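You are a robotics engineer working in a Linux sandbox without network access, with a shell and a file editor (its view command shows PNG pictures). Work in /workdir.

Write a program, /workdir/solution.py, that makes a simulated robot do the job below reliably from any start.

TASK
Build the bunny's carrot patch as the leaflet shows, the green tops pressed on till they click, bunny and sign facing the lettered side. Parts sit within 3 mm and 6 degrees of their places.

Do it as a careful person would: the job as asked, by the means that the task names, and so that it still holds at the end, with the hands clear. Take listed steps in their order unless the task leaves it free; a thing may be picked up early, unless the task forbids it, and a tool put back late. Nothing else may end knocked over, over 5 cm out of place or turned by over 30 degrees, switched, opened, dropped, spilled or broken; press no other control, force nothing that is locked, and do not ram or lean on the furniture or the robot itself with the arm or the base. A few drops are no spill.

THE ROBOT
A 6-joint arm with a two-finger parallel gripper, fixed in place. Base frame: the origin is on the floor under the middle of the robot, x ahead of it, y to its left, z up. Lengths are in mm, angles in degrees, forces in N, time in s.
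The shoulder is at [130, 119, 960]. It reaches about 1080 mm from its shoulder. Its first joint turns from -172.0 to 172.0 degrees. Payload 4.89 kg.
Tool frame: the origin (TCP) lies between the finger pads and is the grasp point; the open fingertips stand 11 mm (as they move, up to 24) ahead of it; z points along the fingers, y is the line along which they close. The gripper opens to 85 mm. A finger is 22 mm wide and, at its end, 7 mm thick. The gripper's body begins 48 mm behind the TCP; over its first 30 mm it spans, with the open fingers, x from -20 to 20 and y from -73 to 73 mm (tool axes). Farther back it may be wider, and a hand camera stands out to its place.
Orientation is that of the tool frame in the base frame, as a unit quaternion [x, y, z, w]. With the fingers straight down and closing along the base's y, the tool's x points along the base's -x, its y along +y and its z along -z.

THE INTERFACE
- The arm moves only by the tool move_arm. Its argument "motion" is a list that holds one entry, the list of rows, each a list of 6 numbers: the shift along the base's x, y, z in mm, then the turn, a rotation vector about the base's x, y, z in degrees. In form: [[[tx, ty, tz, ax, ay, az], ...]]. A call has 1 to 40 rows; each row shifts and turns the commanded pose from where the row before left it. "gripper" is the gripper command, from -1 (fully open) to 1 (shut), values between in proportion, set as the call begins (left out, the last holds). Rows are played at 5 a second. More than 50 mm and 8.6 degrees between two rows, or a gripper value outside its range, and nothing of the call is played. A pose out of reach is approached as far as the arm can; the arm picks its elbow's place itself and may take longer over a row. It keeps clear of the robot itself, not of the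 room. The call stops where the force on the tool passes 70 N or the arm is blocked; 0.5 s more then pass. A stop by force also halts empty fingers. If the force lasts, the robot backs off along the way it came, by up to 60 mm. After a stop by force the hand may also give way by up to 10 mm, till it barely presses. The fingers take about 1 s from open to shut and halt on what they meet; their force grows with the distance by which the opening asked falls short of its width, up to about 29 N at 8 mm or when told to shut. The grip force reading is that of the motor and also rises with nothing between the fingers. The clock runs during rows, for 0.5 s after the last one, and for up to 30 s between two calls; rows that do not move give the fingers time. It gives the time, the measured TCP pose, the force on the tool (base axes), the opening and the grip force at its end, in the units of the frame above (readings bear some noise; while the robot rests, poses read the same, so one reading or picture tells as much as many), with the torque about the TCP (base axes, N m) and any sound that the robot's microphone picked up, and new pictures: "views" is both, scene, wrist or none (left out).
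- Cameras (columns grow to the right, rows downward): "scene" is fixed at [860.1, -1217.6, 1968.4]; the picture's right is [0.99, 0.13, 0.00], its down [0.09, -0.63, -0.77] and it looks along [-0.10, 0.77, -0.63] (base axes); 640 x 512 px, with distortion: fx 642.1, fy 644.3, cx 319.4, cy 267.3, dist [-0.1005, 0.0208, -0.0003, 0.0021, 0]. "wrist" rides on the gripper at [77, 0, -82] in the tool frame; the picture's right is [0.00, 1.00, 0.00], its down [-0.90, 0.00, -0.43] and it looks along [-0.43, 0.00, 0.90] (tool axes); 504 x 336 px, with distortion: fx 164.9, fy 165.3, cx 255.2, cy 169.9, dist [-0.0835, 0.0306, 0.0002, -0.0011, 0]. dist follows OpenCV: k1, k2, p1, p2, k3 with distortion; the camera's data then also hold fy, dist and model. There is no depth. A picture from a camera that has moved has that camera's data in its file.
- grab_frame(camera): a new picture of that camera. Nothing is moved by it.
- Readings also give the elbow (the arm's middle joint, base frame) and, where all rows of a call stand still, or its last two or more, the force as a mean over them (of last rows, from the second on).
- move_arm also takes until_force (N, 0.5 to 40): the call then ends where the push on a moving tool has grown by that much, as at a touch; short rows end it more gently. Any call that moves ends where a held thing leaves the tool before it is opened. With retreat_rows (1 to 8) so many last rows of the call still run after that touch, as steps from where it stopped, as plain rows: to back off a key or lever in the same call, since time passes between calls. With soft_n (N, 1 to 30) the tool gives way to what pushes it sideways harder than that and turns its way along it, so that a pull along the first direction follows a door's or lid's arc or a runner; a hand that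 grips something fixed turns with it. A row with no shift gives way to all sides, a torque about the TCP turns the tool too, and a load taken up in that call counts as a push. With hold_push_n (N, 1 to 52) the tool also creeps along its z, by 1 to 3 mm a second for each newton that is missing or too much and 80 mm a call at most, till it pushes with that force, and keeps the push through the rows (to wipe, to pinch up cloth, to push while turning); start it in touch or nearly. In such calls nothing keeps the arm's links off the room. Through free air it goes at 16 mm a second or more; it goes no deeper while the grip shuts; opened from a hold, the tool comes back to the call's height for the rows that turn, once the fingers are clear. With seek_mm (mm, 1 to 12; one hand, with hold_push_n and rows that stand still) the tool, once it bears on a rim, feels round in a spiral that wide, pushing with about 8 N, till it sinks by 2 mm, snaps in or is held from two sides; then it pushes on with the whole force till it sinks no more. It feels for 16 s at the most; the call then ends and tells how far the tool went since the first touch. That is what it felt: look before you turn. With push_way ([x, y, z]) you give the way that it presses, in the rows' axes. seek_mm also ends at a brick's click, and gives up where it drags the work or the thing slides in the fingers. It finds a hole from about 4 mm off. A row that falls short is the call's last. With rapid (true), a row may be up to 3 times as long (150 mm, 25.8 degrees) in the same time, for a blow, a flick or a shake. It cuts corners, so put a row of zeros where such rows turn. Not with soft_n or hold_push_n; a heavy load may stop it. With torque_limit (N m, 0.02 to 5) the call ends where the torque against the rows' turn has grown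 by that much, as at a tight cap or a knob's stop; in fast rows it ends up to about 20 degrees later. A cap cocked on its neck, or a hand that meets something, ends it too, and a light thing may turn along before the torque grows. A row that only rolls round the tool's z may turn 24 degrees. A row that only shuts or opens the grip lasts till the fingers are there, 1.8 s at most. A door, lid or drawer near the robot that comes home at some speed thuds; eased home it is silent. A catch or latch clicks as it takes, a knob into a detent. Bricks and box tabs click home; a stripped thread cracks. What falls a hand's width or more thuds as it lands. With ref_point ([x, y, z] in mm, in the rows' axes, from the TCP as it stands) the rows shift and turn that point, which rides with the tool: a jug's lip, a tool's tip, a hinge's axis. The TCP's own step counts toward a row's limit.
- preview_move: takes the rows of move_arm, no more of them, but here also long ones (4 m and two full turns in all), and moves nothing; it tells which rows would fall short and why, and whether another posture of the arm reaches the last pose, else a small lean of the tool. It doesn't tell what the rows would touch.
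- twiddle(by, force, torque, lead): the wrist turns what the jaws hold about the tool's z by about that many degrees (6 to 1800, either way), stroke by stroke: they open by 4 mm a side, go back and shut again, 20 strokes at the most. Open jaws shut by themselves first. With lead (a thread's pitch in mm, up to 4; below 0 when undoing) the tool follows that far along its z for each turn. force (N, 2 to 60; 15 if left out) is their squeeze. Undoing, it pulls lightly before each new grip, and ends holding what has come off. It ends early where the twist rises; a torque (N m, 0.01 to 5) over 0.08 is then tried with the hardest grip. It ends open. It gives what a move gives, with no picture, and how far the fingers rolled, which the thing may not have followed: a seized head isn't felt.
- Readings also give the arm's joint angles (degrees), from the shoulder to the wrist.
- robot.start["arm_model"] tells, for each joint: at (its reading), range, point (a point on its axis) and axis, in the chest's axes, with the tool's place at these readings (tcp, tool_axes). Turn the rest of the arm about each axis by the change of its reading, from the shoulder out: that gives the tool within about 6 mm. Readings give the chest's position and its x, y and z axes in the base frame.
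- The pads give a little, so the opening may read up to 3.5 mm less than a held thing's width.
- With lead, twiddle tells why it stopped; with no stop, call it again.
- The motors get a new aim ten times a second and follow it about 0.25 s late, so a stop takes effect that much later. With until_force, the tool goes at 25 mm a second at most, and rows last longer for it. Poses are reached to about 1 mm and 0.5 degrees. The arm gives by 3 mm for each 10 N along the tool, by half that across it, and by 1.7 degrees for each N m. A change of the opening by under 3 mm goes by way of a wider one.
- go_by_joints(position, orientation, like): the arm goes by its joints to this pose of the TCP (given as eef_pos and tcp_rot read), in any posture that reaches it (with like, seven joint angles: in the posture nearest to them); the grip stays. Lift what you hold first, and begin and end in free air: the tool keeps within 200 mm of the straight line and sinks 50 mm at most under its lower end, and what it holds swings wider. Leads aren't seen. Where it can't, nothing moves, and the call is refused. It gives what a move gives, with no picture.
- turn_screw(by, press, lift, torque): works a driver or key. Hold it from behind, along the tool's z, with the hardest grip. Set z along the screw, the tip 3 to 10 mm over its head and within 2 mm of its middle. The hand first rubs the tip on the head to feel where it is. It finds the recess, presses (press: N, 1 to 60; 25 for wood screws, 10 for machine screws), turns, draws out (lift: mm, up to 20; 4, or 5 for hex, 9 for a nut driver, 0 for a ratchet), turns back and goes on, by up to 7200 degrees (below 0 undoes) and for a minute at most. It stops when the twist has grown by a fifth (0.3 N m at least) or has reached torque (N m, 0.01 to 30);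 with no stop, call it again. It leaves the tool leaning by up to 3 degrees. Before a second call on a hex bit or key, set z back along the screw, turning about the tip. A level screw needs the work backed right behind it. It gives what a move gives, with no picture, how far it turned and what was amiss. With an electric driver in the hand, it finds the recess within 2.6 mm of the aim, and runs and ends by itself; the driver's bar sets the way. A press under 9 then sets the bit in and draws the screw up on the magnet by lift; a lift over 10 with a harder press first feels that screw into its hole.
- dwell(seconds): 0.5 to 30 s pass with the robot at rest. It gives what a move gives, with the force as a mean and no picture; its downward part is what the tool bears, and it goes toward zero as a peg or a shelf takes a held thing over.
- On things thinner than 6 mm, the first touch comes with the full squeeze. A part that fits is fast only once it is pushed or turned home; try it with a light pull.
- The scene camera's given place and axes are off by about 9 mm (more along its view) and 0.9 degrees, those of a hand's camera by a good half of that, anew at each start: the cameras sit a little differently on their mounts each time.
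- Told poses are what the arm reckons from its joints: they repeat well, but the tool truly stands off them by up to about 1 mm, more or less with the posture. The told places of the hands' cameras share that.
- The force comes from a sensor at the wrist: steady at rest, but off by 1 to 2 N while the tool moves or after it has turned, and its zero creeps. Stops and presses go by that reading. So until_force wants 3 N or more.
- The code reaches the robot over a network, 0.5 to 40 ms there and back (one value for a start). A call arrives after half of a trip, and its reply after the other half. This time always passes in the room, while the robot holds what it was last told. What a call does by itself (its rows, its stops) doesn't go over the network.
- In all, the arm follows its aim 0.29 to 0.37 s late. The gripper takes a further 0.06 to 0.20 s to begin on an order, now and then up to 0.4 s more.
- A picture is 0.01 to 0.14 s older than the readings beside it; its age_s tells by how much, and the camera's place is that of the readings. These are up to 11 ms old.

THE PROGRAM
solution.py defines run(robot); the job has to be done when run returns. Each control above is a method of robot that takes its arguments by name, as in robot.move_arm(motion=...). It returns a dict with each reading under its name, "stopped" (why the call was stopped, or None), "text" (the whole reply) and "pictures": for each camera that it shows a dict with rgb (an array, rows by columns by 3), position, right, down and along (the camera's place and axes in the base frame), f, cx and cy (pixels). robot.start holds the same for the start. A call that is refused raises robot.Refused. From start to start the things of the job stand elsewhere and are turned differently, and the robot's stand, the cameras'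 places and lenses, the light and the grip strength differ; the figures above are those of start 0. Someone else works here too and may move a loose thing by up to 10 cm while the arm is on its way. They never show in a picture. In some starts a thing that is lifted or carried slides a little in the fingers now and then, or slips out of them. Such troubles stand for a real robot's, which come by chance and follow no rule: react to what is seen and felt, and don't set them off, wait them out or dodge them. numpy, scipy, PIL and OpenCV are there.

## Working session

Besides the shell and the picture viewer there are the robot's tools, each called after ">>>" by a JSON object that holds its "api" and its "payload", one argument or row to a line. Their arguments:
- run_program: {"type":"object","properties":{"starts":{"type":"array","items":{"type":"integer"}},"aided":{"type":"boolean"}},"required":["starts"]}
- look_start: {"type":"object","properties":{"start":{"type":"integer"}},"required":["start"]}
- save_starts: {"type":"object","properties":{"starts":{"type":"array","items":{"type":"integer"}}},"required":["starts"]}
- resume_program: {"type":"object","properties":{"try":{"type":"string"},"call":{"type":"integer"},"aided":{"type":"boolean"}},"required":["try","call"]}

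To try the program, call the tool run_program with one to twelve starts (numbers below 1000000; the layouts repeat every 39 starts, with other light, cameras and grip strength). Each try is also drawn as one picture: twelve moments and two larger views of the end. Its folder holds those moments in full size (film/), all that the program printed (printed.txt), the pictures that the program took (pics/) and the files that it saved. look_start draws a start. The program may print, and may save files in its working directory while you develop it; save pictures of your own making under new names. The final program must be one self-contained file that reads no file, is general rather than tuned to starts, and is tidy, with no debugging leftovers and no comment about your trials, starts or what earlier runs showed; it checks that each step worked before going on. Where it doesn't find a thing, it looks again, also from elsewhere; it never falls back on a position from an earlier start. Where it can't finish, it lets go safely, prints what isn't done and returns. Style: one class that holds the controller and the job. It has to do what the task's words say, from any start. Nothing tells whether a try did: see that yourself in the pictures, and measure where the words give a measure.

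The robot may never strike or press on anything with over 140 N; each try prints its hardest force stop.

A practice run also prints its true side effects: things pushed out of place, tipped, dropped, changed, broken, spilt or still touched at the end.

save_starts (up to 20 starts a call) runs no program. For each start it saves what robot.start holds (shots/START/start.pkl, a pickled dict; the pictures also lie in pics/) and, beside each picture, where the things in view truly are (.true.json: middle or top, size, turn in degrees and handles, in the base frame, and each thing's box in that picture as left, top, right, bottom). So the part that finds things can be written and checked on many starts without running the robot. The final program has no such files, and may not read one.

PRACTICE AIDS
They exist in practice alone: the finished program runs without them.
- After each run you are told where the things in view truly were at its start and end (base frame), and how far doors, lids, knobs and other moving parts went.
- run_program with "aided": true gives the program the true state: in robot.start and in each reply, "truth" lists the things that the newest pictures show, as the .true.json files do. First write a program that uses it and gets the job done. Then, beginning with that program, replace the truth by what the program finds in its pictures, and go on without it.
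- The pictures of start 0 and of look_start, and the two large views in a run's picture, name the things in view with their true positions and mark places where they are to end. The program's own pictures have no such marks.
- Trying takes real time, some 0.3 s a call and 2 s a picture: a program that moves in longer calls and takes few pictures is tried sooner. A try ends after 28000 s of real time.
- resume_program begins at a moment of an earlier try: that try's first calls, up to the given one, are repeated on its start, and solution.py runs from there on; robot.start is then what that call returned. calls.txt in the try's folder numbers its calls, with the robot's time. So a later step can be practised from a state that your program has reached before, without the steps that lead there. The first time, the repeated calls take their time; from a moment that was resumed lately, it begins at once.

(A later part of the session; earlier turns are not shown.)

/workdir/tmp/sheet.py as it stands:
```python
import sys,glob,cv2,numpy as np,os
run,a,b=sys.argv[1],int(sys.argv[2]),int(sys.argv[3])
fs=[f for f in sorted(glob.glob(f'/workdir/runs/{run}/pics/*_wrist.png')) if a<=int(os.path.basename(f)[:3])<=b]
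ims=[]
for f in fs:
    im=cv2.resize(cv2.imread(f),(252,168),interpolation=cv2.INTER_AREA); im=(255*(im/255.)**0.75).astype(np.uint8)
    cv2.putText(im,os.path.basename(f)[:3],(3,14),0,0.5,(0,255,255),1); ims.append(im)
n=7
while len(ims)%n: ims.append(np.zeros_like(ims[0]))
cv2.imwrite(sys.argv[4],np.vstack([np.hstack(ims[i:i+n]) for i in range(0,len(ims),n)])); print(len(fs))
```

>>> {"api": "run_program", "payload": {
  "starts": [236,237,238,254]
}}

```text
start 236: the program ran to its end; ended at 525 s after 262 calls; force stops 0; side effects: none; picture: runs/029_start236/film.png
truly, at the start (base frame, mm): garden bed middle [495.0, -385.0, 783.0], turned -76.0 degrees; short picket fence middle [403.0, -75.0, 772.0], turned -110.0 degrees; short picket fence middle [450.0, -93.0, 772.0], turned -110.0 degrees; long picket fence middle [497.0, -110.0, 772.0], turned -110.0 degrees; long picket fence middle [544.0, -127.0, 772.0], turned -110.0 degrees; wooden carrot middle [348.0, -513.0, 781.0], turned -61.0 degrees; wooden carrot middle [557.0, -802.0, 781.0], turned 79.0 degrees; wooden carrot middle [759.0, -655.0, 781.0], turned 151.0 degrees; wooden bunny middle [641.0, -475.0, 805.0], turned 63.0 degrees; carrot sign middle [581.0, -580.0, 811.0], turned -90.0 degrees; carrot top middle [441.0, -564.0, 787.0], turned -90.0 degrees; carrot top middle [441.0, -626.0, 787.0], turned -90.0 degrees; carrot top middle [441.0, -688.0, 787.0], turned -90.0 degrees; fence holder middle [473.0, -101.0, 750.0], turned -110.0 degrees; leaflet middle [783.0, -371.0, 873.0], turned -91.0 degrees
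truly, at the end (base frame, mm): garden bed middle [494.0, -385.0, 783.0], turned -76.0 degrees; short picket fence middle [469.0, -288.0, 796.0], turned 14.0 degrees; short picket fence middle [518.0, -482.0, 796.0], turned 14.0 degrees; long picket fence middle [558.0, -369.0, 796.0], turned -76.0 degrees; long picket fence middle [431.0, -402.0, 796.0], turned -76.0 degrees; wooden carrot middle [458.0, -343.0, 789.0], turned 28.0 degrees; wooden carrot middle [471.0, -392.0, 789.0], turned -163.0 degrees; wooden carrot middle [483.0, -439.0, 789.0], turned 180.0 degrees; wooden bunny middle [530.0, -421.0, 813.0], turned -75.0 degrees; carrot sign middle [509.0, -338.0, 813.0], turned -76.0 degrees; carrot top middle [482.0, -440.0, 845.0], turned -148.0 degrees; carrot top middle [471.0, -393.0, 845.0], turned -39.0 degrees; carrot top middle [459.0, -344.0, 845.0], turned -39.0 degrees; parts holder middle [511.0, -625.0, 756.0], turned -90.0 degrees; leaflet middle [783.0, -371.0, 873.0], turned -91.0 degrees; fence holder middle [473.0, -101.0, 750.0], turned -110.0 degrees
The carrot patch is built.

start 237: the program ran to its end; ended at 519 s after 250 calls; force stops 0; side effects: none; picture: runs/029_start237/film.png
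truly, at the start (base frame, mm): garden bed middle [536.0, -456.0, 783.0], turned -91.0 degrees; short picket fence middle [440.0, -172.0, 772.0], turned -96.0 degrees; short picket fence middle [490.0, -177.0, 772.0], turned -96.0 degrees; long picket fence middle [539.0, -182.0, 772.0], turned -96.0 degrees; long picket fence middle [589.0, -187.0, 772.0], turned -96.0 degrees; wooden carrot middle [407.0, -443.0, 781.0], turned -52.0 degrees; wooden carrot middle [689.0, -644.0, 781.0], turned -75.0 degrees; wooden carrot middle [398.0, -501.0, 781.0], turned 159.0 degrees; wooden bunny middle [663.0, -515.0, 805.0], turned 29.0 degrees; carrot sign middle [596.0, -652.0, 811.0], turned -92.0 degrees; carrot top middle [457.0, -631.0, 787.0], turned -92.0 degrees; carrot top middle [455.0, -693.0, 787.0], turned -92.0 degrees; carrot top middle [453.0, -755.0, 787.0], turned -92.0 degrees
truly, at the end (base frame, mm): garden bed middle [536.0, -456.0, 783.0], turned -91.0 degrees; short picket fence middle [537.0, -355.0, 796.0], turned -1.0 degrees; short picket fence middle [534.0, -555.0, 796.0], turned -1.0 degrees; long picket fence middle [602.0, -457.0, 796.0], turned -91.0 degrees; long picket fence middle [471.0, -455.0, 796.0], turned -91.0 degrees; wooden carrot middle [511.0, -505.0, 789.0], turned -128.0 degrees; wooden carrot middle [513.0, -405.0, 789.0], turned -46.0 degrees; wooden carrot middle [512.0, -456.0, 789.0], turned 98.0 degrees; wooden bunny middle [561.0, -498.0, 813.0], turned -91.0 degrees; carrot sign middle [562.0, -414.0, 813.0], turned -91.0 degrees; carrot top middle [512.0, -405.0, 845.0], turned -162.0 degrees; carrot top middle [512.0, -456.0, 845.0], turned -56.0 degrees; carrot top middle [512.0, -506.0, 845.0], turned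 -37.0 degrees; parts holder middle [525.0, -694.0, 756.0], turned -92.0 degrees; leaflet middle [835.0, -445.0, 873.0], turned -90.0 degrees; fence holder middle [514.0, -179.0, 750.0], turned -96.0 degrees
The carrot patch is built.

start 238: the program ran to its end; ended at 517 s after 256 calls; force stops 0; side effects: none; picture: runs/029_start238/film.png
truly, at the start (base frame, mm): garden bed middle [536.0, -298.0, 783.0], turned -24.0 degrees; short picket fence middle [454.0, -26.0, 772.0], turned -99.0 degrees; short picket fence middle [504.0, -33.0, 772.0], turned -99.0 degrees; long picket fence middle [553.0, -41.0, 772.0], turned -99.0 degrees; long picket fence middle [603.0, -49.0, 772.0], turned -99.0 degrees; wooden carrot middle [567.0, -748.0, 781.0], turned -33.0 degrees; wooden carrot middle [774.0, -589.0, 781.0], turned -56.0 degrees; wooden carrot middle [457.0, -780.0, 781.0], turned 147.0 degrees; wooden bunny middle [417.0, -443.0, 805.0], turned 179.0 degrees; carrot sign middle [631.0, -580.0, 811.0], turned -90.0 degrees; carrot top middle [491.0, -564.0, 787.0], turned -90.0 degrees; carrot top middle [491.0, -626.0, 787.0], turned -90.0 degrees; carrot top middle [491.0, -688.0, 787.0], turned -90.0 degrees; fence holder middle [529.0, -37.0, 750.0], turned -99.0 degrees; leaflet middle [788.0, -295.0, 873.0], turned -90.0 degrees
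truly, at the end (base frame, mm): garden bed middle [536.0, -298.0, 783.0], turned -24.0 degrees; short picket fence middle [445.0, -257.0, 796.0], turned -114.0 degrees; short picket fence middle [627.0, -338.0, 796.0], turned -114.0 degrees; long picket fence middle [563.0, -238.0, 796.0], turned -24.0 degrees; long picket fence middle [510.0, -358.0, 796.0], turned -24.0 degrees; wooden carrot middle [571.0, -339.0, 789.0], turned 78.0 degrees; wooden carrot middle [526.0, -319.0, 789.0], turned 40.0 degrees; wooden carrot middle [479.0, -300.0, 789.0], turned -72.0 degrees; wooden bunny middle [584.0, -290.0, 813.0], turned -24.0 degrees; carrot sign middle [508.0, -257.0, 813.0], turned -24.0 degrees; carrot top middle [526.0, -320.0, 845.0], turned -95.0 degrees; carrot top middle [571.0, -340.0, 845.0], turned -96.0 degrees; carrot top middle [479.0, -301.0, 845.0], turned -96.0 degrees; leaflet middle [788.0, -295.0, 873.0], turned -90.0 degrees; parts holder middle [561.0, -625.0, 756.0], turned -90.0 degrees; fence holder middle [529.0, -37.0, 750.0], turned -99.0 degrees
The carrot patch is built.

start 254: the program ran to its end; ended at 516 s after 248 calls; force stops 0; side effects: none; picture: runs/029_start254/film.png
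truly, at the start (base frame, mm): garden bed middle [553.0, -271.0, 783.0], turned -120.0 degrees; short picket fence middle [541.0, -7.0, 772.0], turned -86.0 degrees; short picket fence middle [590.0, -4.0, 772.0], turned -86.0 degrees; long picket fence middle [640.0, -1.0, 772.0], turned -86.0 degrees; long picket fence middle [690.0, 2.0, 772.0], turned -86.0 degrees; wooden carrot middle [770.0, -486.0, 781.0], turned 13.0 degrees; wooden carrot middle [414.0, -567.0, 781.0], turned 22.0 degrees; wooden carrot middle [484.0, -709.0, 781.0], turned -155.0 degrees; wooden bunny middle [414.0, -475.0, 805.0], turned -34.0 degrees; carrot sign middle [631.0, -530.0, 811.0], turned -90.0 degrees; carrot top middle [491.0, -514.0, 787.0], turned -90.0 degrees; carrot top middle [491.0, -576.0, 787.0], turned -90.0 degrees; carrot top middle [491.0, -638.0, 787.0], turned -90.0 degrees; parts holder middle [561.0, -575.0, 756.0], turned -90.0 degrees
truly, at the end (base frame, mm): garden bed middle [553.0, -271.0, 783.0], turned -120.0 degrees; short picket fence middle [603.0, -184.0, 796.0], turned -30.0 degrees; short picket fence middle [503.0, -358.0, 796.0], turned -30.0 degrees; long picket fence middle [611.0, -304.0, 796.0], turned -120.0 degrees; long picket fence middle [495.0, -238.0, 796.0], turned 60.0 degrees; wooden carrot middle [556.0, -216.0, 789.0], turned 28.0 degrees; wooden carrot middle [531.0, -259.0, 789.0], turned 112.0 degrees; wooden carrot middle [506.0, -303.0, 789.0], turned -66.0 degrees; wooden bunny middle [555.0, -320.0, 813.0], turned -120.0 degrees; carrot sign middle [596.0, -248.0, 813.0], turned -120.0 degrees; carrot top middle [531.0, -260.0, 845.0], turned -84.0 degrees; carrot top middle [507.0, -304.0, 845.0], turned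 -66.0 degrees; carrot top middle [557.0, -217.0, 845.0], turned -48.0 degrees; leaflet middle [834.0, -187.0, 873.0], turned -90.0 degrees; parts holder middle [561.0, -575.0, 756.0], turned -90.0 degrees; fence holder middle [615.0, -2.0, 750.0], turned -86.0 degrees
The carrot patch is built.
```

```bash
cd /workdir && python3 - <<'E'
s=open('tmp/meas.py').read()
a=s.index('D={'); b=s.index('}\nP=')
new='''D={
236:"494 -385 -76|469 -288 796 14;518 -482 796 14;558 -369 796 -76;431 -402 796 -76;458 -343 789 0;471 -392 789 0;483 -439 789 0;530 -421 813 -75;509 -338 813 -76;482 -440 845 0;471 -393 845 0;459 -344 845 0",
237:"536 -456 -91|537 -355 796 -1;534 -555 796 -1;602 -457 796 -91;471 -455 796 -91;511 -505 789 0;513 -405 789 0;512 -456 789 0;561 -498 813 -91;562 -414 813 -91;512 -405 845 0;512 -456 845 0;512 -506 845 0",
238:"536 -298 -24|445 -257 796 -114;627 -338 796 -114;563 -238 796 -24;510 -358 796 -24;571 -339 789 0;526 -319 789 0;479 -300 789 0;584 -290 813 -24;508 -257 813 -24;526 -320 845 0;571 -340 845 0;479 -301 845 0",
254:"553 -271 -120|603 -184 796 -30;503 -358 796 -30;611 -304 796 -120;495 -238 796 60;556 -216 789 0;531 -259 789 0;506 -303 789 0;555 -320 813 -120;596 -248 813 -120;531 -260 845 0;507 -304 845 0;557 -217 845 0",
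'''
exec(s[:a]+new+s[b:])
import difflib,glob,os
def pat(r): return ''.join(l.split()[3][0] for l in open(f'/workdir/runs/{r}/calls.txt') if len(l.split())>3 and l.split()[0].isdigit())
ref=pat('028_start224')
for d in sorted(glob.glob('/workdir/runs/029_start*')):
    r=os.path.basename(d); p=pat(r)
    print(r,[(j1,ref[i1:i2],p[j1:j2]) for t,i1,i2,j1,j2 in difflib.SequenceMatcher(None,ref,p,autojunk=False).get_opcodes() if t!='equal'])
E
cmp solution.py runs/029_start254/solution.py && echo "final in place"
```

```text
236 12 {'s': 0.8, 'l': 1.5, 'c': 1.2, 'b': 1.7, 'g': 0.1, 't': 2.2} turn 1.0
237 12 {'s': 1.3, 'l': 1.0, 'c': 0.6, 'b': 0.5, 'g': 0.9, 't': 1.1} turn 0
238 12 {'s': 0.8, 'l': 0.9, 'c': 1.6, 'b': 1.6, 'g': 0.3, 't': 2.1} turn 0
254 12 {'s': 0.4, 'l': 0.8, 'c': 1.4, 'b': 0.6, 'g': 0.6, 't': 1.7} turn 0
029_start236 [(51, '', 'mg'), (148, '', 'mgmgmgmmmgmm')]
029_start237 [(89, '', 'mg')]
029_start238 [(1, '', 'mgmgmgmg')]
029_start254 []
final in place
```

```bash
cd /workdir && python3 tmp/sheet.py 029_start236 156 190 tmp/a.png
```

```text
12
```

View /workdir/tmp/a.png

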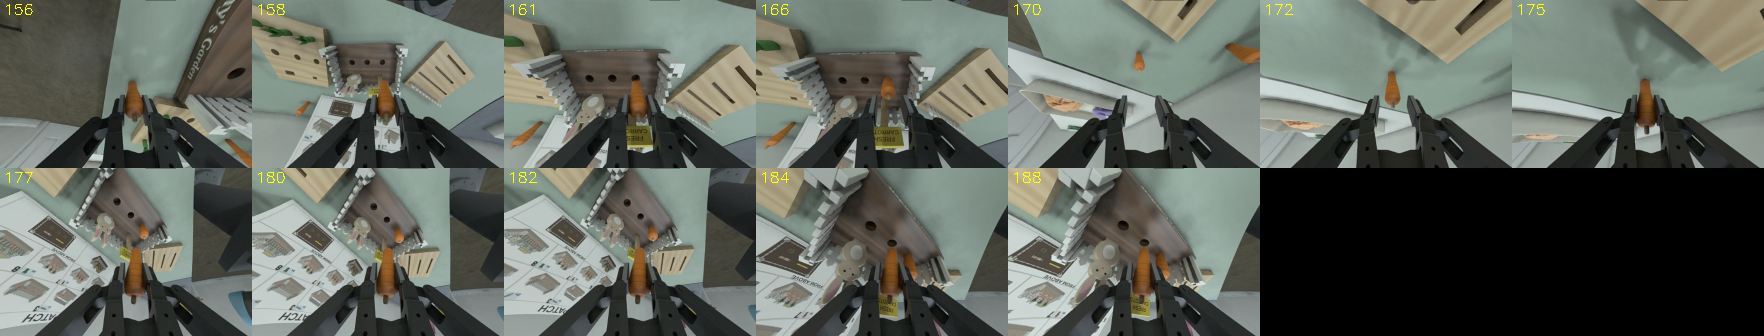

